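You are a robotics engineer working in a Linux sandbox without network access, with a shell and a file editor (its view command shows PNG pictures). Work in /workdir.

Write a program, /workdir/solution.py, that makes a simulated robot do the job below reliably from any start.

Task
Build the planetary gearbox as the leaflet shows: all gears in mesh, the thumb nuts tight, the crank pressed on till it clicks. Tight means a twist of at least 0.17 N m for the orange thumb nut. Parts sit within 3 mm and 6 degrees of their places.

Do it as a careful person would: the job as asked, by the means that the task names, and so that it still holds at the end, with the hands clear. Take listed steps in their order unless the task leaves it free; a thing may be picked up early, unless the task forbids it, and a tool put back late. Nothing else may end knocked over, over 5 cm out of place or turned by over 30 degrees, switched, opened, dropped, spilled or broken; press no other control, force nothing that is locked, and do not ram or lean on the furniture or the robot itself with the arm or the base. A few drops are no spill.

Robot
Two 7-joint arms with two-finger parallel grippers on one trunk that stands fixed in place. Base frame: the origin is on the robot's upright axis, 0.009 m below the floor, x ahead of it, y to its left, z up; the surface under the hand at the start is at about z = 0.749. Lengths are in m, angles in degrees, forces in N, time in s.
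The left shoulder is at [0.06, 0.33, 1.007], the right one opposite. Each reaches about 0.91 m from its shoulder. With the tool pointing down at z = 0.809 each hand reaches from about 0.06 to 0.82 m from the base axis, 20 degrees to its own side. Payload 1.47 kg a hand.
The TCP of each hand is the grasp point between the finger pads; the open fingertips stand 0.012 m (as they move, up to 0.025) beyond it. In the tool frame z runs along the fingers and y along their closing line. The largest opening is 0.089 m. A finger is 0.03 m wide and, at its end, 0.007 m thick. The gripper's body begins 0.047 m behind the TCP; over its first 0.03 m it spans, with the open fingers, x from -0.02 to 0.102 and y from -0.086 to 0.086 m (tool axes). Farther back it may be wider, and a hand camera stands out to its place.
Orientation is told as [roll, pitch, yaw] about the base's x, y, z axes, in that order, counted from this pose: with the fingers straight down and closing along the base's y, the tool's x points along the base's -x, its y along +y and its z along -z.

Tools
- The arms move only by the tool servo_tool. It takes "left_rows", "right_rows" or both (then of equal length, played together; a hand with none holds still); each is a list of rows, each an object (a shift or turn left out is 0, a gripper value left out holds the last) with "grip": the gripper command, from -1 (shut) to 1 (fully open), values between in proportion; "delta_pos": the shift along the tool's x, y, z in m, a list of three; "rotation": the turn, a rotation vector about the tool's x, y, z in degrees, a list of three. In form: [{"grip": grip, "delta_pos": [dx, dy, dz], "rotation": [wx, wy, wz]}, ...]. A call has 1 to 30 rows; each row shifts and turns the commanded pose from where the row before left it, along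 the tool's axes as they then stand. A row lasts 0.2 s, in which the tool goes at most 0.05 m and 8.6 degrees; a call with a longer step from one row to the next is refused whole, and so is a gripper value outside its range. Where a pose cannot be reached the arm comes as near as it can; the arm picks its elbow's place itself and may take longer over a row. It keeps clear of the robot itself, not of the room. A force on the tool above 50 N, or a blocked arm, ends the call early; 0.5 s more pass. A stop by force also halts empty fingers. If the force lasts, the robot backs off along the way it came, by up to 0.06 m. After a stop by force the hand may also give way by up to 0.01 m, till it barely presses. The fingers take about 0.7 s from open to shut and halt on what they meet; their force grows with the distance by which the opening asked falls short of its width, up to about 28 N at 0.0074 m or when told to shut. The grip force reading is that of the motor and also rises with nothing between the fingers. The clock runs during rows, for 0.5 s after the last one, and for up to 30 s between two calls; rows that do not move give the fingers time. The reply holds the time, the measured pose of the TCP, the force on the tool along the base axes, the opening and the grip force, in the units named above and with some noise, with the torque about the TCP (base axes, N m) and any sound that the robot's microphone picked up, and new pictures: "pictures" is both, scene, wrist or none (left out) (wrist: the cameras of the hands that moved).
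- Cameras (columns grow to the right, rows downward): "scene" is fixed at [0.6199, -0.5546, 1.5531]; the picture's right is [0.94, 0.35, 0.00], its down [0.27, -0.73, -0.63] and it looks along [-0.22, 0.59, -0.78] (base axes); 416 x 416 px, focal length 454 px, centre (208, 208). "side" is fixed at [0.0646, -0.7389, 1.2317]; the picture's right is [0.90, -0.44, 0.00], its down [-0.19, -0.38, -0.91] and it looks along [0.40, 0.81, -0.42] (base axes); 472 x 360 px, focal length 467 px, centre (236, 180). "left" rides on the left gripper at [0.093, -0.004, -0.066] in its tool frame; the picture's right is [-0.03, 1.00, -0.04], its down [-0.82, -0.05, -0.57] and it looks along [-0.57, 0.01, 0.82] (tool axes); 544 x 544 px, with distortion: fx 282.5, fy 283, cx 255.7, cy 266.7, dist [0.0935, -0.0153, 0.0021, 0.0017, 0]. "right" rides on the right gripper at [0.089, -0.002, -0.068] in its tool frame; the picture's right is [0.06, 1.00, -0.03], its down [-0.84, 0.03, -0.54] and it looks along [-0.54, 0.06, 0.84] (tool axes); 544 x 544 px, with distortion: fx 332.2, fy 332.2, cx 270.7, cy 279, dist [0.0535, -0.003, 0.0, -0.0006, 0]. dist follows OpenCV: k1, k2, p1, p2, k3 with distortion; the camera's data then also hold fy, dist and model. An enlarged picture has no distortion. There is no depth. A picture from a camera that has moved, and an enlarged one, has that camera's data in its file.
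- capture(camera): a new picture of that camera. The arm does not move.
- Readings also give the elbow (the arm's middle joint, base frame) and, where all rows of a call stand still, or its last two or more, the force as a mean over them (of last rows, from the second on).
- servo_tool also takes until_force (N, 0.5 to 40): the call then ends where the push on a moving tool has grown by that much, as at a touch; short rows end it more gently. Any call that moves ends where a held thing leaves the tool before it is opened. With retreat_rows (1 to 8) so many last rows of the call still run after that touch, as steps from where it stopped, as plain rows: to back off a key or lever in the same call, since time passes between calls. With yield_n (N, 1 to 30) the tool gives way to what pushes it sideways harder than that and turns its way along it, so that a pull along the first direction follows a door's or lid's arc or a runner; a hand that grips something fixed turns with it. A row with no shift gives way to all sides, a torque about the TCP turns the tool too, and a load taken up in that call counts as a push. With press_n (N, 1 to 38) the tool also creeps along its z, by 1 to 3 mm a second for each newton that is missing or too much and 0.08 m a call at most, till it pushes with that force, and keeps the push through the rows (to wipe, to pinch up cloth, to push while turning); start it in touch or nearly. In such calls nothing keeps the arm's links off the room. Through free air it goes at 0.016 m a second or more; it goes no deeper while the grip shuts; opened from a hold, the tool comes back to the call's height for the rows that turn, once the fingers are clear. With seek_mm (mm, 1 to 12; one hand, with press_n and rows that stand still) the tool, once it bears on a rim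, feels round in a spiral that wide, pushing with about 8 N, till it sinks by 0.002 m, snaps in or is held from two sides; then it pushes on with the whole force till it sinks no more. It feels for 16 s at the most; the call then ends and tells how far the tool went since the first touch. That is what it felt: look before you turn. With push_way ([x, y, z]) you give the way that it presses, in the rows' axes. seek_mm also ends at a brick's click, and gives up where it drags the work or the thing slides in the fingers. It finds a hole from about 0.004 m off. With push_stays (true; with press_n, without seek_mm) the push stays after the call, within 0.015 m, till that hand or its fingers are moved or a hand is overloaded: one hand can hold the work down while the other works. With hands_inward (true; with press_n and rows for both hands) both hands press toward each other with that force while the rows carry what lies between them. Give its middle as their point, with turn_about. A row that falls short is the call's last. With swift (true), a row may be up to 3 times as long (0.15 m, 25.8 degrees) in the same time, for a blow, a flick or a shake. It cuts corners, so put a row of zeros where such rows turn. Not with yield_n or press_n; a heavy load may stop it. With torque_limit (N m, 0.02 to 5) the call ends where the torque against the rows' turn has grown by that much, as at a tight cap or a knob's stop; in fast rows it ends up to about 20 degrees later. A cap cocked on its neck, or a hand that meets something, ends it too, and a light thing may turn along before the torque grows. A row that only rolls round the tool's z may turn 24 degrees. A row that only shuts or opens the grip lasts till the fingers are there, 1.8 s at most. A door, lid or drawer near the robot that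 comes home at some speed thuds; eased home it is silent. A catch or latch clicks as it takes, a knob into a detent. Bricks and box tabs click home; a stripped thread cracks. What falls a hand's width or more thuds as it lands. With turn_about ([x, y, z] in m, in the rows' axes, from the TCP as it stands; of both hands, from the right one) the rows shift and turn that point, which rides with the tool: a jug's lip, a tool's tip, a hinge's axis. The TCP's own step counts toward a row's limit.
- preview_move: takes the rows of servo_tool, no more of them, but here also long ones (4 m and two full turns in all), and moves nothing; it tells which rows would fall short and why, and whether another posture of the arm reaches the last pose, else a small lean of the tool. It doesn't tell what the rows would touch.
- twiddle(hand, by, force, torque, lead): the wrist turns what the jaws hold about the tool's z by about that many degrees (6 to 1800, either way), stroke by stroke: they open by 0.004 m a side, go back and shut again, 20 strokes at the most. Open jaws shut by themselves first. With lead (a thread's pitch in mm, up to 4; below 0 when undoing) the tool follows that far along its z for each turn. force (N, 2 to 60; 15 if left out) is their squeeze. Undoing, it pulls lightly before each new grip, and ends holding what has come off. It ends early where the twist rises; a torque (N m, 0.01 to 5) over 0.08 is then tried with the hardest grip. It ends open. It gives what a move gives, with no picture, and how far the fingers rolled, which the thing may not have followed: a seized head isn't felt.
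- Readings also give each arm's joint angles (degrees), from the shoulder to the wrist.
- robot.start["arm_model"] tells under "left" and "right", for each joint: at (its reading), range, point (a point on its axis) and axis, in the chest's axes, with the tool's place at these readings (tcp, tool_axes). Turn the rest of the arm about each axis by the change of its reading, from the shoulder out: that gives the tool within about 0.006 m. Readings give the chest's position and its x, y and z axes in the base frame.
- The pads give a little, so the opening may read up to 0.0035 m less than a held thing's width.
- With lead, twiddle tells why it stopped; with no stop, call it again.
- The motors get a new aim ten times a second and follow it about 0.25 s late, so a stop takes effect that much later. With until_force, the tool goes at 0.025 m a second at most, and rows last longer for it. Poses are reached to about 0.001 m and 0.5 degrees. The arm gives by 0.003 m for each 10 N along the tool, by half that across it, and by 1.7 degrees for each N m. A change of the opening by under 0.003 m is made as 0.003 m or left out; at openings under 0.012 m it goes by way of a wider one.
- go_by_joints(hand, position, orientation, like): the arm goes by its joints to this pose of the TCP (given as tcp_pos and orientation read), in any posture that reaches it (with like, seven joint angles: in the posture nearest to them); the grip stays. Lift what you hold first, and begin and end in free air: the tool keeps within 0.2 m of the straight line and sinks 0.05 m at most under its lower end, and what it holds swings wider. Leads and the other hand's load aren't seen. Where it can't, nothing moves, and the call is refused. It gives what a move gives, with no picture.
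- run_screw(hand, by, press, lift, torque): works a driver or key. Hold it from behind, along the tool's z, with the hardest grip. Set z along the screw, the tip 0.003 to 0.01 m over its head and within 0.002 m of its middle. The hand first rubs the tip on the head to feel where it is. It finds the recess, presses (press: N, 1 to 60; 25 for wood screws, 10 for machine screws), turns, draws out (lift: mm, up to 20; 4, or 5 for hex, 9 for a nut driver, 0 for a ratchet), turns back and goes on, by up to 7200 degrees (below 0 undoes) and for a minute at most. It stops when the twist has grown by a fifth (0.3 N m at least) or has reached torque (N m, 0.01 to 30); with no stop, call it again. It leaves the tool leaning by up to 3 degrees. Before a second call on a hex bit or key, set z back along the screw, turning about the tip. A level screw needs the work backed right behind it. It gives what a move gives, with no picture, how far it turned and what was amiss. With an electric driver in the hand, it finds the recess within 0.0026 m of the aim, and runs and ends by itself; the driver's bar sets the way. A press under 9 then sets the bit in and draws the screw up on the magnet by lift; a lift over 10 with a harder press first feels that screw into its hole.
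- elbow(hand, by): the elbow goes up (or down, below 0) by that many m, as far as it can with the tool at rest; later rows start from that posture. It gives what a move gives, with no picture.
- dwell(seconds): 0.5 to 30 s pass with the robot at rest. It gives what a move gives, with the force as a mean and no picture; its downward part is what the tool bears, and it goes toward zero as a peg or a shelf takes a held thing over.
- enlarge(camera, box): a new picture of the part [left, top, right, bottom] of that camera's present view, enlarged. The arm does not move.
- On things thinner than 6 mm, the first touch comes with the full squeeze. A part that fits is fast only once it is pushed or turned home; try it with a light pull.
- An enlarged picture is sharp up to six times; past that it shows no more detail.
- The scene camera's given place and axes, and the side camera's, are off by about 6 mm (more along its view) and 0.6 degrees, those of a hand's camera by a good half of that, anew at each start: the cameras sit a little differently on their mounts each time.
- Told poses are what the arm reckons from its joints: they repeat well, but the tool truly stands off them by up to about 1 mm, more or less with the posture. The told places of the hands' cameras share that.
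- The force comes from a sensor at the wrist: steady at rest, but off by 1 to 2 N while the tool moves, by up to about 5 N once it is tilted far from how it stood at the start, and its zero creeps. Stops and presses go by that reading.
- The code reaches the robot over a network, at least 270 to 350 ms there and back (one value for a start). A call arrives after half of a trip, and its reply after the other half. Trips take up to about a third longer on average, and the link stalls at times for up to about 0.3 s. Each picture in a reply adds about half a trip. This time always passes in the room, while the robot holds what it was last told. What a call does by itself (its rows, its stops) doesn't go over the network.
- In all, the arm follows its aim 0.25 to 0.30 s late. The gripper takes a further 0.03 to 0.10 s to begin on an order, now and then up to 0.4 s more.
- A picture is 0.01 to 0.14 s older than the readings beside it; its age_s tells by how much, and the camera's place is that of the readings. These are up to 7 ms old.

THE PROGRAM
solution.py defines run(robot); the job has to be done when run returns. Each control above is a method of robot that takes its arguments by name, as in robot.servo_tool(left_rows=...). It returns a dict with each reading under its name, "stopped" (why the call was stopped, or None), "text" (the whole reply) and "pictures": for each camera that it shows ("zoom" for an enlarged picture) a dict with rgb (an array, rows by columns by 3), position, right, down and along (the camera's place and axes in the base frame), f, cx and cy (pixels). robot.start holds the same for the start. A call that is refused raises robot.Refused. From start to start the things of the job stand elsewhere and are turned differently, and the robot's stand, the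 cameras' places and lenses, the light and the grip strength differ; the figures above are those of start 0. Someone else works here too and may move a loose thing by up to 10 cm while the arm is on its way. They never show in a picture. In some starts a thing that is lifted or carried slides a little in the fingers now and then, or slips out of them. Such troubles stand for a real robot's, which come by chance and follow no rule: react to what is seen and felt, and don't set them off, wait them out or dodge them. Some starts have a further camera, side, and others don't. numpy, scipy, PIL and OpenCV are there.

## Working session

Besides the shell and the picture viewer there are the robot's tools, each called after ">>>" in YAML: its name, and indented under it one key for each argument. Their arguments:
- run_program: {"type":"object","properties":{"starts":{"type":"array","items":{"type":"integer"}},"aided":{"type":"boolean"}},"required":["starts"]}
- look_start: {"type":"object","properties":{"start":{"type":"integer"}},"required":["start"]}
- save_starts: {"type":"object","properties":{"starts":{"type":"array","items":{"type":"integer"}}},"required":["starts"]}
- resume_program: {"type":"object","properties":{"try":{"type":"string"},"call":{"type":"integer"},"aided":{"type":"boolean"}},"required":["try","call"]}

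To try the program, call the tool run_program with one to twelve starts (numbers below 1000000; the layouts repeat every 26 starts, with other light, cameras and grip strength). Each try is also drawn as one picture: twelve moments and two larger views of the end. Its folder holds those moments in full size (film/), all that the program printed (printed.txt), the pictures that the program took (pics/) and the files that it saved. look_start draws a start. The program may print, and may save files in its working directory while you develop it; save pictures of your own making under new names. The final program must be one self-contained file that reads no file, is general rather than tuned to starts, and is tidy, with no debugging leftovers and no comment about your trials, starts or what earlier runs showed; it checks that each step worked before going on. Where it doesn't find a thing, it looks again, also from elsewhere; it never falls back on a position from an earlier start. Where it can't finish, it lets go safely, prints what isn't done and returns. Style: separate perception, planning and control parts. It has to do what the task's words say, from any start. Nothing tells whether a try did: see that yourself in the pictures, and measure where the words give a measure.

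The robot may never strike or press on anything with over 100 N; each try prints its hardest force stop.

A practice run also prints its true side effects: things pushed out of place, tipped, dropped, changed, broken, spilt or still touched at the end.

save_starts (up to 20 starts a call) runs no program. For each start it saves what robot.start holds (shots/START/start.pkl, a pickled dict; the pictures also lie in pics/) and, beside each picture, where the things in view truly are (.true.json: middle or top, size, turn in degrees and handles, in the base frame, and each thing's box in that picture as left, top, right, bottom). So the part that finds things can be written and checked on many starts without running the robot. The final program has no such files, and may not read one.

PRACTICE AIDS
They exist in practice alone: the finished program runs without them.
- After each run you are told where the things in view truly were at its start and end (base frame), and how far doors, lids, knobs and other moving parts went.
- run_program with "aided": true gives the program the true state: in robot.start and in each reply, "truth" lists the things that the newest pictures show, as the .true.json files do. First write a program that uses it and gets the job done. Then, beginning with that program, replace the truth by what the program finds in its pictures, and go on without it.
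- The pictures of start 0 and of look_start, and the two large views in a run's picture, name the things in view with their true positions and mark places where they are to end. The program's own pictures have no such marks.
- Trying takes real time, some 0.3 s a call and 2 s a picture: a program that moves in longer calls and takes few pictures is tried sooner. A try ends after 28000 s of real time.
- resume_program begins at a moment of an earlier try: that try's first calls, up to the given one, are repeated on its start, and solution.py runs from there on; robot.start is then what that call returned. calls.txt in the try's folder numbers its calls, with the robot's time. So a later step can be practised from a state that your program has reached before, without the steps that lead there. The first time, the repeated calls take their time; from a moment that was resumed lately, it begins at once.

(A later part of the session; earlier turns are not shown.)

>>> run_program:
  starts: [120,146,100,101,102,103,104,105,106,107,108,109]

```text
start 120: the program ran to its end; ended at 1319 s after 745 calls; force stops 0; side effects: none; picture: runs/051_start120/film.png
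truly, at the start (base frame, m): gearbox base middle [0.559, 0.155, 0.784], turned -94.0 degrees; red bearing middle [0.441, 0.209, 0.75], turned 122.0 degrees; red bearing middle [0.399, 0.071, 0.75], turned 74.0 degrees; red bearing middle [0.742, 0.138, 0.75], turned -118.0 degrees; red bearing middle [0.406, 0.109, 0.75], turned 74.0 degrees; red bearing middle [0.726, 0.051, 0.75], turned 98.0 degrees; planet carrier middle [0.73, 0.284, 0.756], turned 174.0 degrees; ring gear middle [0.515, 0.407, 0.759], turned -146.0 degrees; planet gear middle [0.454, -0.128, 0.759], turned 17.0 degrees; planet gear middle [0.708, 0.519, 0.759], turned 6.0 degrees; planet gear middle [0.841, 0.437, 0.759], turned -145.0 degrees; sun gear middle [0.441, -0.068, 0.775], turned 120.0 degrees; three-armed bridge middle [0.554, -0.035, 0.751], turned -81.0 degrees; white spacer middle [0.682, 0.45, 0.756], turned -58.0 degrees; white spacer middle [0.389, -0.058, 0.756], turned -80.0 degrees; white spacer middle [0.527, -0.2, 0.756], turned 120.0 degrees
truly, at the end (base frame, m): gearbox base middle [0.556, 0.156, 0.784], turned -95.0 degrees; red bearing middle [0.556, 0.156, 0.764], turned 147.0 degrees; red bearing middle [0.541, 0.189, 0.774], turned 44.0 degrees; red bearing middle [0.535, 0.127, 0.774], turned -101.0 degrees; red bearing middle [0.592, 0.153, 0.774], turned -1.0 degrees; red bearing middle [0.556, 0.156, 0.81], turned 90.0 degrees; planet carrier middle [0.552, 0.164, 0.771], turned 114.0 degrees; ring gear middle [0.564, 0.155, 0.773], turned -95.0 degrees; planet gear middle [0.592, 0.153, 0.784], turned 25.0 degrees; planet gear middle [0.541, 0.189, 0.784], turned -3.0 degrees; planet gear middle [0.535, 0.127, 0.784], turned -154.0 degrees; sun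 gear middle [0.556, 0.156, 0.798], turned 127.0 degrees; three-armed bridge middle [0.573, 0.154, 0.807], turned -95.0 degrees; white spacer middle [0.515, 0.097, 0.794], turned -65.0 degrees; white spacer middle [0.526, 0.22, 0.794], turned -86.0 degrees; white spacer middle [0.626, 0.15, 0.794], turned 119.0 degrees
The gearbox is built.

start 146: the program ran to its end; ended at 1457 s after 795 calls; force stops 0; side effects: none; picture: runs/051_start146/film.png
truly, at the start (base frame, m): gearbox base middle [0.559, 0.155, 0.785], turned -94.0 degrees; red bearing middle [0.441, 0.209, 0.751], turned 122.0 degrees; red bearing middle [0.399, 0.071, 0.751], turned 74.0 degrees; red bearing middle [0.742, 0.138, 0.751], turned -118.0 degrees; red bearing middle [0.406, 0.109, 0.751], turned 74.0 degrees; red bearing middle [0.726, 0.051, 0.751], turned 98.0 degrees; planet carrier middle [0.73, 0.284, 0.757], turned 174.0 degrees; ring gear middle [0.515, 0.407, 0.76], turned -146.0 degrees; planet gear middle [0.454, -0.128, 0.76], turned 17.0 degrees; planet gear middle [0.708, 0.519, 0.76], turned 6.0 degrees; planet gear middle [0.841, 0.437, 0.76], turned -145.0 degrees; sun gear middle [0.441, -0.068, 0.776], turned 120.0 degrees; three-armed bridge middle [0.554, -0.035, 0.753], turned -81.0 degrees; white spacer middle [0.682, 0.45, 0.757], turned -58.0 degrees; white spacer middle [0.389, -0.058, 0.757], turned -80.0 degrees; white spacer middle [0.527, -0.2, 0.757], turned 120.0 degrees
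truly, at the end (base frame, m): gearbox base middle [0.555, 0.157, 0.785], turned -98.0 degrees; red bearing middle [0.555, 0.157, 0.765], turned 136.0 degrees; red bearing middle [0.545, 0.191, 0.775], turned 87.0 degrees; red bearing middle [0.532, 0.13, 0.775], turned -102.0 degrees; red bearing middle [0.591, 0.15, 0.775], turned 89.0 degrees; red bearing middle [0.555, 0.157, 0.811], turned 95.0 degrees; planet carrier middle [0.553, 0.166, 0.772], turned 108.0 degrees; ring gear middle [0.564, 0.156, 0.774], turned -98.0 degrees; planet gear middle [0.591, 0.15, 0.786], turned 31.0 degrees; planet gear middle [0.544, 0.191, 0.786], turned 4.0 degrees; planet gear middle [0.531, 0.13, 0.786], turned -88.0 degrees; sun gear middle [0.555, 0.157, 0.8], turned 109.0 degrees; three-armed bridge middle [0.572, 0.155, 0.808], turned -98.0 degrees; white spacer middle [0.512, 0.101, 0.795], turned -68.0 degrees; white spacer middle [0.528, 0.223, 0.795], turned -84.0 degrees; white spacer middle [0.625, 0.147, 0.795], turned 114.0 degrees
The gearbox is built.

start 100: the program ran to its end; ended at 1470 s after 827 calls; force stops 0; side effects: none; picture: runs/051_start100/film.png
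truly, at the start (base frame, m): gearbox base middle [0.551, 0.061, 0.782], turned -99.0 degrees; red bearing middle [0.384, 0.107, 0.748], turned 170.0 degrees; red bearing middle [0.445, 0.351, 0.748], turned -137.0 degrees; red bearing middle [0.469, -0.081, 0.748], turned 165.0 degrees; red bearing middle [0.358, -0.346, 0.748], turned -137.0 degrees; red bearing middle [0.372, 0.045, 0.748], turned 84.0 degrees; planet carrier middle [0.6, 0.208, 0.753], turned -97.0 degrees; ring gear middle [0.475, 0.242, 0.756], turned -79.0 degrees; planet gear middle [0.601, 0.299, 0.757], turned -103.0 degrees; planet gear middle [0.664, -0.069, 0.757], turned -87.0 degrees; planet gear middle [0.662, 0.305, 0.757], turned -143.0 degrees; sun gear middle [0.713, -0.148, 0.772], turned 10.0 degrees; three-armed bridge middle [0.584, -0.208, 0.749], turned -101.0 degrees; white spacer middle [0.334, 0.174, 0.753], turned 37.0 degrees; white spacer middle [0.597, 0.372, 0.753], turned 44.0 degrees; white spacer middle [0.397, -0.089, 0.753], turned -107.0 degrees
truly, at the end (base frame, m): gearbox base middle [0.548, 0.058, 0.782], turned -105.0 degrees; red bearing middle [0.548, 0.058, 0.761], turned 162.0 degrees; red bearing middle [0.522, 0.034, 0.771], turned 159.0 degrees; red bearing middle [0.547, 0.058, 0.807], turned -148.0 degrees; red bearing middle [0.582, 0.048, 0.771], turned 68.0 degrees; planet carrier middle [0.541, 0.052, 0.768], turned -137.0 degrees; ring gear middle [0.556, 0.055, 0.77], turned -105.0 degrees; planet gear middle [0.582, 0.048, 0.782], turned -103.0 degrees; planet gear middle [0.522, 0.034, 0.782], turned -98.0 degrees; planet gear middle [0.54, 0.093, 0.782], turned -161.0 degrees; sun gear middle [0.548, 0.058, 0.796], turned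 22.0 degrees; three-armed bridge middle [0.564, 0.053, 0.804], turned -105.0 degrees; white spacer middle [0.616, 0.04, 0.791], turned 39.0 degrees; white spacer middle [0.498, 0.008, 0.791], turned 31.0 degrees; white spacer middle [0.53, 0.126, 0.791], turned -111.0 degrees; orange thumb nut middle [0.53, 0.127, 0.815], turned -56.0 degrees
The gearbox is built.

start 101: the program ran to its end; ended at 1446 s after 768 calls; force stops 0; side effects: none; picture: runs/051_start101/film.png
truly, at the start (base frame, m): gearbox base middle [0.55, 0.148, 0.769], turned -105.0 degrees; red bearing middle [0.509, 0.026, 0.735], turned -27.0 degrees; red bearing middle [0.402, 0.139, 0.735], turned 33.0 degrees; red bearing middle [0.413, -0.007, 0.735], turned 164.0 degrees; red bearing middle [0.68, -0.078, 0.735], turned -138.0 degrees; red bearing middle [0.396, 0.243, 0.735], turned 39.0 degrees; planet carrier middle [0.641, 0.35, 0.741], turned -162.0 degrees; ring gear middle [0.503, 0.388, 0.743], turned -67.0 degrees; planet gear middle [0.679, -0.16, 0.744], turned -98.0 degrees; planet gear middle [0.464, 0.037, 0.744], turned -123.0 degrees; planet gear middle [0.631, 0.459, 0.744], turned 156.0 degrees; sun gear middle [0.775, -0.083, 0.759], turned -76.0 degrees; three-armed bridge middle [0.545, -0.07, 0.736], turned -85.0 degrees; white spacer middle [0.74, -0.176, 0.74], turned -16.0 degrees; white spacer middle [0.448, 0.485, 0.74], turned -35.0 degrees; white spacer middle [0.676, 0.261, 0.74], turned 93.0 degrees
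truly, at the end (base frame, m): gearbox base middle [0.547, 0.149, 0.769], turned -109.0 degrees; red bearing middle [0.581, 0.138, 0.759], turned -9.0 degrees; red bearing middle [0.52, 0.124, 0.759], turned -20.0 degrees; red bearing middle [0.547, 0.149, 0.749], turned 164.0 degrees; red bearing middle [0.546, 0.149, 0.795], turned -144.0 degrees; red bearing middle [0.539, 0.183, 0.759], turned 30.0 degrees; planet carrier middle [0.54, 0.142, 0.755], turned -138.0 degrees; ring gear middle [0.554, 0.146, 0.757], turned -109.0 degrees; planet gear middle [0.58, 0.138, 0.769], turned -113.0 degrees; planet gear middle [0.52, 0.124, 0.769], turned -113.0 degrees; planet gear middle [0.539, 0.183, 0.769], turned 157.0 degrees; sun gear middle [0.546, 0.149, 0.783], turned -57.0 degrees; three-armed bridge middle [0.563, 0.143, 0.792], turned -109.0 degrees; white spacer middle [0.614, 0.126, 0.778], turned -17.0 degrees; white spacer middle [0.533, 0.219, 0.778], turned -42.0 degrees; white spacer middle [0.493, 0.102, 0.778], turned 86.0 degrees
The gearbox is built.

start 102: the program ran to its end; ended at 1452 s after 748 calls; force stops 0; side effects: none; picture: runs/051_start102/film.png
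truly, at the start (base frame, m): gearbox base middle [0.5, 0.051, 0.77], turned -92.0 degrees; red bearing middle [0.365, -0.004, 0.736], turned 90.0 degrees; red bearing middle [0.619, -0.093, 0.736], turned 26.0 degrees; red bearing middle [0.268, -0.301, 0.736], turned 60.0 degrees; red bearing middle [0.335, 0.109, 0.736], turned 110.0 degrees; red bearing middle [0.32, -0.324, 0.736], turned 73.0 degrees; planet carrier middle [0.625, 0.231, 0.742], turned -111.0 degrees; ring gear middle [0.382, 0.287, 0.745], turned -136.0 degrees; planet gear middle [0.65, 0.04, 0.745], turned -174.0 degrees; planet gear middle [0.582, 0.328, 0.745], turned -29.0 degrees; planet gear middle [0.692, 0.355, 0.745], turned 9.0 degrees; sun gear middle [0.533, -0.337, 0.761], turned -61.0 degrees; three-armed bridge middle [0.462, -0.206, 0.737], turned -90.0 degrees; white spacer middle [0.337, -0.059, 0.742], turned 18.0 degrees; white spacer middle [0.587, -0.152, 0.742], turned -149.0 degrees; white spacer middle [0.343, 0.07, 0.742], turned 82.0 degrees
truly, at the end (base frame, m): gearbox base middle [0.499, 0.051, 0.77], turned -95.0 degrees; red bearing middle [0.535, 0.05, 0.76], turned 114.0 degrees; red bearing middle [0.482, 0.083, 0.76], turned 17.0 degrees; red bearing middle [0.499, 0.051, 0.796], turned 59.0 degrees; red bearing middle [0.499, 0.051, 0.75], turned 121.0 degrees; red bearing middle [0.48, 0.02, 0.76], turned 119.0 degrees; planet carrier middle [0.494, 0.043, 0.757], turned -121.0 degrees; ring gear middle [0.507, 0.05, 0.759], turned -95.0 degrees; planet gear middle [0.48, 0.02, 0.771], turned -163.0 degrees; planet gear middle [0.481, 0.082, 0.771], turned -40.0 degrees; planet gear middle [0.534, 0.05, 0.771], turned 19.0 degrees; sun gear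 middle [0.499, 0.051, 0.785], turned -66.0 degrees; three-armed bridge middle [0.516, 0.05, 0.793], turned -95.0 degrees; white spacer middle [0.57, 0.045, 0.78], turned 12.0 degrees; white spacer middle [0.468, 0.115, 0.78], turned -149.0 degrees; white spacer middle [0.459, -0.007, 0.78], turned 80.0 degrees
The gearbox is built.

start 103: the program ran to its end; ended at 1484 s after 831 calls; force stops 0; side effects: none; picture: runs/051_start103/film.png
truly, at the start (base frame, m): gearbox base middle [0.554, -0.041, 0.774], turned -92.0 degrees; red bearing middle [0.33, 0.046, 0.74], turned -69.0 degrees; red bearing middle [0.482, 0.084, 0.74], turned -103.0 degrees; red bearing middle [0.408, -0.084, 0.74], turned 156.0 degrees; red bearing middle [0.412, -0.382, 0.74], turned -84.0 degrees; red bearing middle [0.723, -0.056, 0.74], turned 24.0 degrees; planet carrier middle [0.616, 0.118, 0.746], turned -54.0 degrees; ring gear middle [0.461, 0.169, 0.749], turned -87.0 degrees; planet gear middle [0.615, 0.294, 0.749], turned 123.0 degrees; planet gear middle [0.435, 0.051, 0.749], turned 0.0 degrees; planet gear middle [0.494, -0.419, 0.749], turned -80.0 degrees; sun gear middle [0.724, -0.003, 0.765], turned 151.0 degrees; three-armed bridge middle [0.564, -0.275, 0.741], turned -88.0 degrees; white spacer middle [0.366, -0.09, 0.746], turned -135.0 degrees; white spacer middle [0.408, -0.228, 0.746], turned 120.0 degrees; white spacer middle [0.375, -0.331, 0.746], turned 139.0 degrees
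truly, at the end (base frame, m): gearbox base middle [0.55, -0.039, 0.774], turned -98.0 degrees; red bearing middle [0.538, -0.005, 0.764], turned -83.0 degrees; red bearing middle [0.586, -0.045, 0.764], turned -29.0 degrees; red bearing middle [0.528, -0.067, 0.764], turned -176.0 degrees; red bearing middle [0.551, -0.039, 0.754], turned -91.0 degrees; red bearing middle [0.55, -0.039, 0.8], turned 22.0 degrees; planet carrier middle [0.56, -0.04, 0.761], turned -9.0 degrees; ring gear middle [0.559, -0.04, 0.763], turned -98.0 degrees; planet gear middle [0.529, -0.067, 0.774], turned 115.0 degrees; planet gear middle [0.587, -0.045, 0.774], turned -6.0 degrees; planet gear middle [0.538, -0.005, 0.774], turned -67.0 degrees; sun gear middle [0.55, -0.039, 0.788], turned 155.0 degrees; three-armed bridge middle [0.568, -0.042, 0.797], turned -98.0 degrees; white spacer middle [0.524, 0.027, 0.784], turned -143.0 degrees; white spacer middle [0.62, -0.049, 0.784], turned 113.0 degrees; white spacer middle [0.506, -0.094, 0.784], turned 131.0 degrees
The gearbox is built.

start 104: the program ran to its end; ended at 1270 s after 715 calls; force stops 0; side effects: none; picture: runs/051_start104/film.png
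truly, at the start (base frame, m): gearbox base middle [0.431, 0.039, 0.773], turned -78.0 degrees; red bearing middle [0.481, -0.103, 0.739], turned 104.0 degrees; red bearing middle [0.359, -0.085, 0.739], turned 155.0 degrees; red bearing middle [0.281, 0.07, 0.739], turned 145.0 degrees; red bearing middle [0.327, 0.186, 0.739], turned -36.0 degrees; red bearing middle [0.261, 0.213, 0.739], turned 35.0 degrees; planet carrier middle [0.552, 0.223, 0.745], turned -50.0 degrees; ring gear middle [0.371, 0.31, 0.748], turned -157.0 degrees; planet gear middle [0.557, 0.023, 0.748], turned 29.0 degrees; planet gear middle [0.593, 0.384, 0.748], turned -69.0 degrees; planet gear middle [0.446, 0.21, 0.748], turned 35.0 degrees; sun gear middle [0.339, -0.303, 0.764], turned 14.0 degrees; three-armed bridge middle [0.473, -0.217, 0.74], turned -99.0 degrees; white spacer middle [0.518, 0.326, 0.745], turned 168.0 degrees; white spacer middle [0.631, -0.175, 0.745], turned -167.0 degrees; white spacer middle [0.324, -0.042, 0.745], turned 93.0 degrees
truly, at the end (base frame, m): gearbox base middle [0.429, 0.038, 0.773], turned -80.0 degrees; red bearing middle [0.43, 0.038, 0.753], turned 99.0 degrees; red bearing middle [0.408, 0.067, 0.763], turned 166.0 degrees; red bearing middle [0.466, 0.042, 0.763], turned 117.0 degrees; red bearing middle [0.415, 0.005, 0.763], turned -50.0 degrees; red bearing middle [0.429, 0.038, 0.799], turned 37.0 degrees; planet carrier middle [0.426, 0.03, 0.76], turned -113.0 degrees; ring gear middle [0.426, 0.03, 0.762], turned 160.0 degrees; planet gear middle [0.415, 0.005, 0.774], turned 14.0 degrees; planet gear middle [0.465, 0.043, 0.774], turned -76.0 degrees; planet gear middle [0.408, 0.067, 0.774], turned 45.0 degrees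; sun gear middle [0.429, 0.038, 0.788], turned 15.0 degrees; three-armed bridge middle [0.447, 0.042, 0.796], turned -80.0 degrees; white spacer middle [0.499, 0.051, 0.783], turned 161.0 degrees; white spacer middle [0.405, -0.029, 0.783], turned 170.0 degrees; white spacer middle [0.383, 0.092, 0.783], turned 84.0 degrees
The gearbox is built.

start 105: the program ran to its end; ended at 1404 s after 798 calls; force stops 0; side effects: none; picture: runs/051_start105/film.png
truly, at the start (base frame, m): gearbox base middle [0.605, -0.124, 0.78], turned -91.0 degrees; red bearing middle [0.432, -0.039, 0.746], turned -72.0 degrees; red bearing middle [0.468, -0.128, 0.746], turned -9.0 degrees; red bearing middle [0.793, -0.15, 0.746], turned 159.0 degrees; red bearing middle [0.497, -0.268, 0.746], turned -10.0 degrees; red bearing middle [0.433, -0.093, 0.746], turned 83.0 degrees; planet carrier middle [0.717, 0.058, 0.752], turned -149.0 degrees; ring gear middle [0.456, 0.123, 0.754], turned 154.0 degrees; planet gear middle [0.72, 0.186, 0.755], turned -49.0 degrees; planet gear middle [0.797, -0.233, 0.755], turned 70.0 degrees; planet gear middle [0.585, 0.059, 0.755], turned -94.0 degrees; sun gear middle [0.653, -0.441, 0.77], turned 177.0 degrees; three-armed bridge middle [0.615, -0.295, 0.747], turned -95.0 degrees; white spacer middle [0.621, 0.147, 0.751], turned 10.0 degrees; white spacer middle [0.462, -0.485, 0.751], turned 162.0 degrees; white spacer middle [0.478, -0.356, 0.751], turned 179.0 degrees
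truly, at the end (base frame, m): gearbox base middle [0.6, -0.125, 0.78], turned -93.0 degrees; red bearing middle [0.637, -0.125, 0.77], turned -73.0 degrees; red bearing middle [0.582, -0.156, 0.77], turned -31.0 degrees; red bearing middle [0.6, -0.124, 0.806], turned 153.0 degrees; red bearing middle [0.601, -0.124, 0.76], turned -15.0 degrees; red bearing middle [0.582, -0.093, 0.77], turned 86.0 degrees; planet carrier middle [0.596, -0.117, 0.766], turned 120.0 degrees; ring gear middle [0.596, -0.132, 0.768], turned 147.0 degrees; planet gear middle [0.583, -0.093, 0.78], turned -67.0 degrees; planet gear middle [0.582, -0.155, 0.78], turned 55.0 degrees; planet gear middle [0.637, -0.125, 0.78], turned -97.0 degrees; sun gear middle [0.6, -0.124, 0.794], turned 169.0 degrees; three-armed bridge middle [0.618, -0.126, 0.803], turned -93.0 degrees; white spacer middle [0.561, -0.184, 0.789], turned 9.0 degrees; white spacer middle [0.569, -0.061, 0.789], turned 164.0 degrees; white spacer middle [0.671, -0.128, 0.789], turned 176.0 degrees
The gearbox is built.

start 106: the program ran to its end; ended at 1343 s after 765 calls; force stops 0; side effects: none; picture: runs/051_start106/film.png
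truly, at the start (base frame, m): gearbox base middle [0.571, 0.063, 0.784], turned -94.0 degrees; red bearing middle [0.406, 0.14, 0.75], turned -174.0 degrees; red bearing middle [0.432, 0.259, 0.75], turned 124.0 degrees; red bearing middle [0.42, -0.108, 0.75], turned -120.0 degrees; red bearing middle [0.731, -0.049, 0.75], turned -104.0 degrees; red bearing middle [0.337, -0.179, 0.75], turned 168.0 degrees; planet carrier middle [0.683, 0.263, 0.756], turned -92.0 degrees; ring gear middle [0.562, 0.317, 0.759], turned -94.0 degrees; planet gear middle [0.512, 0.169, 0.759], turned 68.0 degrees; planet gear middle [0.419, -0.206, 0.759], turned -130.0 degrees; planet gear middle [0.668, 0.423, 0.759], turned 150.0 degrees; sun gear middle [0.395, -0.028, 0.775], turned -96.0 degrees; three-armed bridge middle [0.519, -0.101, 0.751], turned -93.0 degrees; white spacer middle [0.817, 0.374, 0.756], turned -72.0 degrees; white spacer middle [0.393, 0.033, 0.756], turned 128.0 degrees; white spacer middle [0.567, 0.41, 0.756], turned 64.0 degrees
truly, at the end (base frame, m): gearbox base middle [0.569, 0.062, 0.784], turned -99.0 degrees; red bearing middle [0.57, 0.062, 0.764], turned -178.0 degrees; red bearing middle [0.605, 0.055, 0.774], turned 113.0 degrees; red bearing middle [0.557, 0.095, 0.774], turned -125.0 degrees; red bearing middle [0.569, 0.061, 0.81], turned -139.0 degrees; red bearing middle [0.547, 0.034, 0.774], turned 152.0 degrees; planet carrier middle [0.564, 0.055, 0.771], turned -130.0 degrees; ring gear middle [0.578, 0.06, 0.773], turned -99.0 degrees; planet gear middle [0.547, 0.033, 0.784], turned 55.0 degrees; planet gear middle [0.605, 0.055, 0.784], turned -125.0 degrees; planet gear middle [0.557, 0.095, 0.784], turned 143.0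 degrees; sun gear middle [0.569, 0.061, 0.798], turned -87.0 degrees; three-armed bridge middle [0.587, 0.058, 0.807], turned -99.0 degrees; white spacer middle [0.639, 0.051, 0.794], turned -77.0 degrees; white spacer middle [0.525, 0.006, 0.794], turned 126.0 degrees; orange thumb nut middle [0.64, 0.051, 0.818], turned 73.0 degrees
The gearbox is built.

start 107: the program ran to its end; ended at 1485 s after 798 calls; force stops 0; side effects: none; picture: runs/051_start107/film.png
truly, at the start (base frame, m): gearbox base middle [0.475, -0.028, 0.77], turned 79.0 degrees; red bearing middle [0.33, -0.247, 0.736], turned 168.0 degrees; red bearing middle [0.305, 0.147, 0.736], turned 165.0 degrees; red bearing middle [0.291, 0.022, 0.736], turned -43.0 degrees; red bearing middle [0.321, 0.259, 0.736], turned -131.0 degrees; red bearing middle [0.397, -0.34, 0.736], turned 166.0 degrees; planet carrier middle [0.597, 0.12, 0.742], turned 68.0 degrees; ring gear middle [0.442, 0.184, 0.744], turned 0.0 degrees; planet gear middle [0.733, 0.246, 0.745], turned -75.0 degrees; planet gear middle [0.486, 0.345, 0.745], turned -136.0 degrees; planet gear middle [0.614, -0.25, 0.745], turned 58.0 degrees; sun gear middle [0.553, -0.229, 0.76], turned -82.0 degrees; three-armed bridge middle [0.429, -0.2, 0.737], turned -97.0 degrees; white spacer middle [0.24, -0.261, 0.741], turned -96.0 degrees; white spacer middle [0.646, 0.264, 0.741], turned 16.0 degrees; white spacer middle [0.437, -0.32, 0.741], turned -4.0 degrees
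truly, at the end (base frame, m): gearbox base middle [0.467, -0.044, 0.77], turned 62.0 degrees; red bearing middle [0.435, -0.028, 0.76], turned 141.0 degrees; red bearing middle [0.498, -0.024, 0.76], turned 155.0 degrees; red bearing middle [0.467, -0.044, 0.75], turned -57.0 degrees; red bearing middle [0.469, -0.08, 0.76], turned -163.0 degrees; red bearing middle [0.467, -0.044, 0.796], turned 95.0 degrees; planet carrier middle [0.475, -0.039, 0.757], turned 33.0 degrees; ring gear middle [0.474, -0.04, 0.758], turned -58.0 degrees; planet gear middle [0.435, -0.028, 0.77], turned -90.0 degrees; planet gear middle [0.498, -0.025, 0.77], turned -151.0 degrees; planet gear middle [0.469, -0.08, 0.77], turned 29.0 degrees; sun gear middle [0.467, -0.044, 0.784], turned -98.0 degrees; three-armed bridge middle [0.467, -0.061, 0.793], turned -178.0 degrees; white spacer middle [0.47, -0.115, 0.779], turned -114.0 degrees; white spacer middle [0.405, -0.011, 0.779], turned 3.0 degrees; white spacer middle [0.528, -0.007, 0.779], turned -21.0 degrees
Stopped, because the thumb nut can not be got out of the gearbox. Not built in: 1 x thumb nut, 1 x crank.

start 108: the program ran to its end; ended at 1274 s after 717 calls; force stops 0; side effects: none; picture: runs/051_start108/film.png
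truly, at the start (base frame, m): gearbox base middle [0.423, -0.065, 0.78], turned -101.0 degrees; red bearing middle [0.571, 0.125, 0.746], turned -105.0 degrees; red bearing middle [0.474, -0.225, 0.746], turned -174.0 degrees; red bearing middle [0.31, -0.119, 0.746], turned -66.0 degrees; red bearing middle [0.577, -0.186, 0.746], turned -87.0 degrees; red bearing middle [0.526, -0.239, 0.746], turned -134.0 degrees; planet carrier middle [0.48, 0.109, 0.752], turned -55.0 degrees; ring gear middle [0.323, 0.129, 0.754], turned -101.0 degrees; planet gear middle [0.528, -0.378, 0.755], turned 102.0 degrees; planet gear middle [0.46, 0.223, 0.755], turned -79.0 degrees; planet gear middle [0.66, 0.232, 0.755], turned -42.0 degrees; sun gear middle [0.284, -0.024, 0.77], turned 24.0 degrees; three-armed bridge middle [0.441, -0.324, 0.747], turned -69.0 degrees; white spacer middle [0.348, 0.262, 0.751], turned 25.0 degrees; white spacer middle [0.693, -0.357, 0.751], turned 125.0 degrees; white spacer middle [0.249, -0.165, 0.751], turned 134.0 degrees
truly, at the end (base frame, m): gearbox base middle [0.421, -0.064, 0.78], turned -105.0 degrees; red bearing middle [0.456, -0.075, 0.77], turned 179.0 degrees; red bearing middle [0.414, -0.029, 0.77], turned -7.0 degrees; red bearing middle [0.421, -0.064, 0.806], turned -90.0 degrees; red bearing middle [0.395, -0.088, 0.77], turned -108.0 degrees; planet carrier middle [0.43, -0.067, 0.766], turned -18.0 degrees; ring gear middle [0.43, -0.066, 0.768], turned -106.0 degrees; planet gear middle [0.414, -0.029, 0.78], turned 79.0 degrees; planet gear middle [0.395, -0.088, 0.78], turned -68.0 degrees; planet gear middle [0.456, -0.075, 0.78], turned 22.0 degrees; sun gear middle [0.421, -0.064, 0.794], turned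 17.0 degrees; three-armed bridge middle [0.438, -0.069, 0.803], turned -106.0 degrees; white spacer middle [0.404, 0.005, 0.789], turned 126.0 degrees; white spacer middle [0.49, -0.083, 0.789], turned 134.0 degrees; orange thumb nut middle [0.49, -0.083, 0.814], turned -34.0 degrees; orange thumb nut middle [0.403, 0.005, 0.814], turned 171.0 degrees
The gearbox is built.

start 109: the program ran to its end; ended at 1369 s after 735 calls; force stops 0; side effects: none; picture: runs/051_start109/film.png
truly, at the start (base frame, m): gearbox base middle [0.57, 0.204, 0.767], turned -73.0 degrees; red bearing middle [0.348, 0.375, 0.733], turned -53.0 degrees; red bearing middle [0.406, 0.213, 0.733], turned -128.0 degrees; red bearing middle [0.37, 0.142, 0.733], turned -61.0 degrees; red bearing middle [0.411, 0.02, 0.733], turned -156.0 degrees; red bearing middle [0.377, 0.089, 0.733], turned 134.0 degrees; planet carrier middle [0.627, 0.383, 0.739], turned -97.0 degrees; ring gear middle [0.46, 0.442, 0.742], turned -66.0 degrees; planet gear middle [0.436, -0.199, 0.742], turned -152.0 degrees; planet gear middle [0.74, 0.545, 0.742], turned 46.0 degrees; planet gear middle [0.544, 0.565, 0.742], turned -154.0 degrees; sun gear middle [0.744, -0.096, 0.758], turned 170.0 degrees; three-armed bridge middle [0.579, 0.017, 0.735], turned -76.0 degrees; white spacer middle [0.343, 0.447, 0.739], turned -2.0 degrees; white spacer middle [0.372, 0.278, 0.739], turned 88.0 degrees; white spacer middle [0.431, 0.142, 0.739], turned 61.0 degrees
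truly, at the end (base frame, m): gearbox base middle [0.569, 0.204, 0.767], turned -76.0 degrees; red bearing middle [0.604, 0.213, 0.757], turned -61.0 degrees; red bearing middle [0.569, 0.204, 0.747], turned -129.0 degrees; red bearing middle [0.56, 0.169, 0.757], turned -68.0 degrees; red bearing middle [0.568, 0.204, 0.793], turned -163.0 degrees; red bearing middle [0.544, 0.23, 0.757], turned 141.0 degrees; planet carrier middle [0.567, 0.195, 0.754], turned -105.0 degrees; ring gear middle [0.577, 0.206, 0.756], turned -76.0 degrees; planet gear middle [0.56, 0.169, 0.768], turned -164.0 degrees; planet gear middle [0.544, 0.23, 0.768], turned 44.0 degrees; planet gear middle [0.604, 0.213, 0.768], turned -164.0 degrees; sun gear middle [0.568, 0.204, 0.782], turned 179.0 degrees; three-armed bridge middle [0.586, 0.208, 0.79], turned -76.0 degrees; white spacer middle [0.519, 0.255, 0.777], turned -1.0 degrees; white spacer middle [0.637, 0.221, 0.777], turned 89.0 degrees; white spacer middle [0.549, 0.136, 0.777], turned 64.0 degrees
The gearbox is built.
```

```bash
cd /workdir; dev/D 051 330; grep -n -E "SETBACK|CHECKPOINT|TAKE_OUT" runs/051_start107/log.txt | tail -24 | cut -c1-150
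```

```text
start100 seated 19 827/1470 wall 3789 relays 2 | 335[5]:ring gear has left fingers
start101 seated 19 768/1446 wall 3330 relays 4 | 514[14]:bearing does not go in
start102 seated 19 748/1452 wall 3366 relays 2 | 
start103 seated 19 831/1484 wall 3364 relays 3 | 351[5]:ring gear is not where it was; 812[18]:crank is not home
start104 seated 19 715/1270 wall 2938 relays 2 | 380[9]:sun gear is not between fingers as planned
start105 seated 19 798/1404 wall 3514 relays 4 | 
start106 seated 19 765/1343 wall 3375 relays 3 | 
start107 seated 17 798/1485 wall 3259 relays 1 | 300[3]:bearing has left fingers; 382[5]:ring gear is not where it was; 417[6]:planet gear has left fingers; 786[17]:thumb nut is not where it was; 797[17]:thumb nut can not be got out of gearbox; 797[17]:thumb nut can not be got out of gearbox; 797[17]:thumb nut can not be got out of gearbox; 797[17]:thumb nut can not be got out
start108 seated 19 717/1274 wall 3073 relays 1 | 
start109 seated 19 735/1369 wall 3386 relays 3 | 338[7]:planet gear is not between fingers as planned
start120 seated 19 745/1318 wall 2983 relays 3 | 199[1]:planet carrier is not between fingers as planned
start146 seated 19 795/1456 wall 3406 relays 4 | 207[2]:bearing is not between fingers as planned; 395[8]:planet gear has left fingers; 759[18]:crank has left fingers
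919:533/922 CHECKPOINT 533 seat 11 wall 1196
958:553/963 CHECKPOINT 553 seat 12 wall 1255
1026:592/1039 CHECKPOINT 592 seat 13 wall 1375
1103:641/1117 CHECKPOINT 641 seat 14 wall 1588
1158:677/1169 CHECKPOINT 677 seat 15 wall 1799
1229:728/1280 CHECKPOINT 728 seat 16 wall 2428
1305:783/1401 CHECKPOINT 783 seat 17 wall 2980
1316:786/1413 SETBACK the thumb nut is not where it was
1350:797/1447 TAKE_OUT 
1352:797/1447 SETBACK the thumb nut can not be got out of the gearbox
1353:797/1447 TAKE_OUT 
1355:797/1447 SETBACK the thumb nut can not be got out of the gearbox
1356:797/1447 TAKE_OUT 
1358:797/1447 SETBACK the thumb nut can not be got out of the gearbox
1359:797/1447 TAKE_OUT 
1361:797/1447 SETBACK the thumb nut can not be got out of the gearbox
1362:797/1447 TAKE_OUT 
1364:797/1447 SETBACK the thumb nut can not be got out of the gearbox
1365:797/1447 TAKE_OUT 
1367:797/1447 SETBACK the thumb nut can not be got out of the gearbox
1368:797/1447 TAKE_OUT 
1370:797/1447 SETBACK the thumb nut can not be got out of the gearbox
1371:797/1447 TAKE_OUT 
1373:797/1447 SETBACK the thumb nut can not be got out of the gearbox
```

View /workdir/runs/051_start107/film.png

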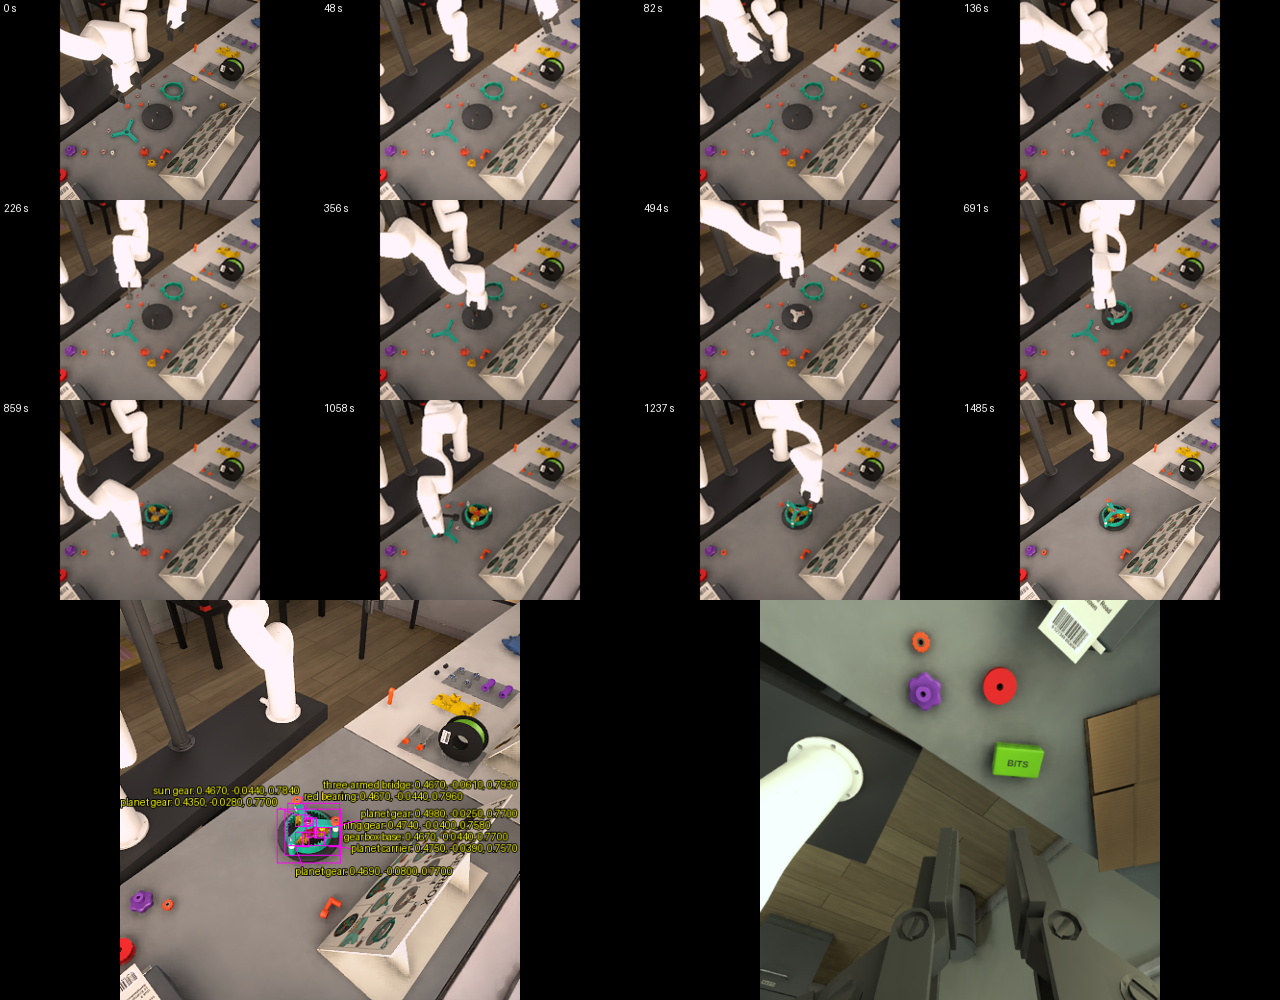

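```bash
cd /workdir && W=150 dev/L 051_107 783 797 "." | grep -v -E "TAKE_OUT|SHIFT_ANY|got out" | cut -c1-150 | head -50; sed -n '/^def likely_places/,/^class Bench/p' src/40_survey.py
```

```text
783 CHECKPOINT 783 seat 17 wall 2980
783 PLACE seat:thumb nut[470.1 -114.4 65.3] None
783 FETCH seat:thumb nut[470.1 -114.4 65.3]
783 PICK thumb nut(351.4 -18.3 -0.0 y11.0 t0.0) T(R c0.9 open38 goal(470.1 -114.4 65.3 y-57.6 t0.0)) (351.4 -18.3 -0.0 y11.0 t0.0)
783 PARK left
784 l 25 [301.5 500.5 387.5] [0.4 0.1 149.9] F [0. -0.3 0.4] g33.6
784 FIND_PART thumb nut(351.4 -18.3 -0.0 y11.0 t0.0) (351.4 -18.3 29.1 y176.0 t0.0)
785 r 23 [396. -21. 160.1] [0.1 -0.2 -4.1] F [0.4 -0.3 0.7] g21.6
786 CHECK_PLACE thumb nut(351.4 -18.3 -0.0 y11.0 t0.0)
786 fit thumb nut (350.7 -10.9 -0.0 y18.5 t0.0) d [-0.7 7.4 0.] dy7.5 s0.00
786 fit thumb nut (362.3 -17.9 -0.0 y18.4 t0.0) d [11. 0.3 -0.] dy7.4 s0.00
786 SETBACK the thumb nut is not where it was
786 SEARCH
786 SEARCH_GEARBOX
786 LOOK_ROUND [0.5 -0. 0.8] 0.1150 ((-120, 0), (0, 0), (120, 0))
787 r 29 [458.8 -78.2 208.1] [-0.1 0. 139.6] F [0.2 0. 0.5] g21.6
788 r 6 [471.9 -90.4 218.] [-0.1 0. 95.1] F [0.1 0.2 0.7] g21.6
790 r 17 [506.2 -16. 217.8] [0.1 -0.1 -145.] F [0.3 0.1 0.6] g21.6
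792 r 17 [425. -24.2 217.4] [0.2 0.1 -24.8] F [0.5 0. 1.1] g21.6
792 UNWIND
793 r 29 [660.6 -330.1 387.3] [-0.2 40.1 179.9] F [0.2 0.4 0.4] g21.6
794 go_by r 0 {'position': [0.75, -0.3301, 1.1500000000000001], 'orientation': [0.0, 40.00000000000001, 180.0], 'like': [0, 20, 0, 85, 0, 35, 0]} [749
795 r 24 [422.9 -25.3 216.4] [-0.3 -0.2 -24.5] F [0.4 -0.1 0.2] g21.6
796 FIND_GEARBOX
797 fit bridge (465.8 -44.2 56.3 y31.7 t0.0) d [-1.3 -0.8 -0.] dy-0.1 s0.96
797 fit [789, 791, 796] thumb nut (470.6 -60.6 23.7 y78.9 t87.0) d [0.8 -1.4 -0.7] dy-11.1 s0.28
797 fit [789, 791, 796] thumb nut (469.9 -59.9 23.1 y88.5 t88.8) d [0.1 -0.2 -1.3] dy-1.5 s0.39
797 fit [789, 791, 796] thumb nut (468.1 -57.9 28.1 y76.9 t82.0) d [1. -0.4 3.7] dy4.9 s0.55
797 fit [789, 791, 796] thumb nut (470.7 -60.6 23.6 y83.2 t85.8) d [1. -1.8 -0.8] dy8.2 s0.31
797 fit [789, 791, 796] thumb nut (468.5 -70.6 24.2 y13.7 t78.0) d [0.8 -1.7 -2.3] dy4.4 s0.44
797 fit [789, 791, 796] thumb nut (470.1 -68.1 23.6 y21.5 t83.3) d [2.4 0.7 -2.8] dy-14.6 s0.50
797 fit [789, 791, 796] thumb nut (465.8 -53.2 26.7 y30.5 t88.0) d [0.8 3.9 2.3] dy-5.5 s0.45
797 fit [789, 791, 796] thumb nut (465.4 -53.9 27.2 y32.2 t87.3) d [0.5 3.1 2.8] dy-3.8 s0.44
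797 fit [789, 791, 796] thumb nut (483.9 -65.5 23.3 y70.3 t64.8) d [-0.9 0. -5.] dy-5.1 s0.10
797 fit [789, 791, 796] thumb nut (485.3 -57.3 23.5 y-97.5 t55.3) d [0.4 0.7 -4.8] dy-12.5 s0.10
797 fit [789, 791, 796] thumb nut (484.9 -59.9 27.9 y174.0 t32.7) d [-0.6 2.1 -1.7] dy6.3 s0.15
797 fit [789, 791, 796] thumb nut (483.8 -65.6 23.6 y49.0 t62.9) d [-2. 0.3 -4.6] dy-11.3 s0.10
797 fit [789, 791, 796] thumb nut (468.2 -58.1 28.3 y79.8 t80.7) d [0.2 -0.2 0.2] dy2.8 s0.53
797 fit [789, 791, 796] thumb nut (470.9 -68.4 22.0 y25.5 t85.7) d [0.9 -0.2 -1.6] dy4.0 s0.44
797 fit [789, 791, 796] thumb nut (465.9 -54.9 29.4 y40.1 t87.9) d [0.1 -1.7 2.6] dy9.6 s0.67
797 LOOK_ROUND [0.4 -0. 0.7] 0.1500 ((140, 20), (50, 0), (-50, 0), (-140, 0)
797 SEARCH_ALL_OVER
797 SEARCH
797 LOOK_ROUND [0.5 -0. 0.7] 0.1500 ((110, 0), (0, 0), (0, 20), (-110, 0))
797 SEARCH_ALL_OVER
797 WITHDRAW
797 PARK right
def likely_places(views, shape, known, base):
    """Points over the base at which all views show a shape's tint where no known part accounts for it."""
    grid = np.mgrid[-0.11:0.11:2 * MM, -0.11:0.11:2 * MM, 2 * MM:0.11:2 * MM].reshape(3, -1).T
    grid, votes = place_of(base.pose) + grid[length(grid[:, :2]) < 0.11], 0.0
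    for view in views:
        strength, explained = tint_strength(view.rgb, shape.tint), 0
        for part in sorted(known, key=lambda part: part.bottom):
            explained = np.where(cover(view, [part]), part.shape.tint == shape.tint, explained)
        fresh = strength > np.median(strength[cover(view, [base]) > 0]) + 2 * CONTRAST[shape.tint]
        fresh &= (cv2.dilate(np.uint8(explained), np.ones((7, 7))) == 0) & ~hand_mask(view)
        density = cv2.GaussianBlur(np.float32(fresh), (0, 0), 0.5 * shape.radius / view.pixel_size(base.middle))
        columns, rows = np.clip(view.project(grid).round().astype(int), 0, view.size - 1).T
        votes = votes + np.sqrt(density[rows, columns])
    for _ in range(3):
        best = grid[votes.argmax()]
        yield best
        votes[length(grid - best) < min(1.5 * shape.radius, 0.025)] = 0


def fit_freely(views, shape, guesses, others):
    """The best fit to all views of a shape that may lie any way, starting from the guesses that suit each view."""
    spread, fits = np.array([0.02, 0.02, 0.02, 30, 30, 30]), []
    for view in views:
        for rough in search(view, shape, guesses, 0.3 * shape.radius + 3 * MM, others)[:4]:
            fits.append(refine(views, shape, rough.pose, spread, others=others, radius=4 * MM))
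    fits.sort(key=lambda fit: -fit.score)
    return max((refine(views, shape, fit.pose, spread, others=others) for fit in fits[:3]), key=lambda fit: fit.score)


def calibrate(views, points):
    """The camera's error on its mount, and the true place of one point that each view has measured."""
    seen = np.array([view.local(point) for view, point in zip(views, points)])

    def misses(values):
        error = shift(values[:3] * MM) @ turn(*values[3:6])
        off = np.array([apply(inverse(view.camera @ error), values[6:] * MM) for view in views]) - seen
        in_depth = unit(seen) * (off * unit(seen)).sum(axis=1)[:, None]
        return np.r_[(off - 0.85 * in_depth).ravel() / (0.15 * MM), values[:3] / 5, values[3:6] / 0.5]

    values = least_squares(misses, np.r_[np.zeros(6), np.mean(points, axis=0) / MM]).x
    values = least_squares(misses, values, loss='soft_l1').x
    return shift(values[:3] * MM) @ turn(*values[3:6]), values[6:] * MM, np.std(misses(values))


class Bench:
```

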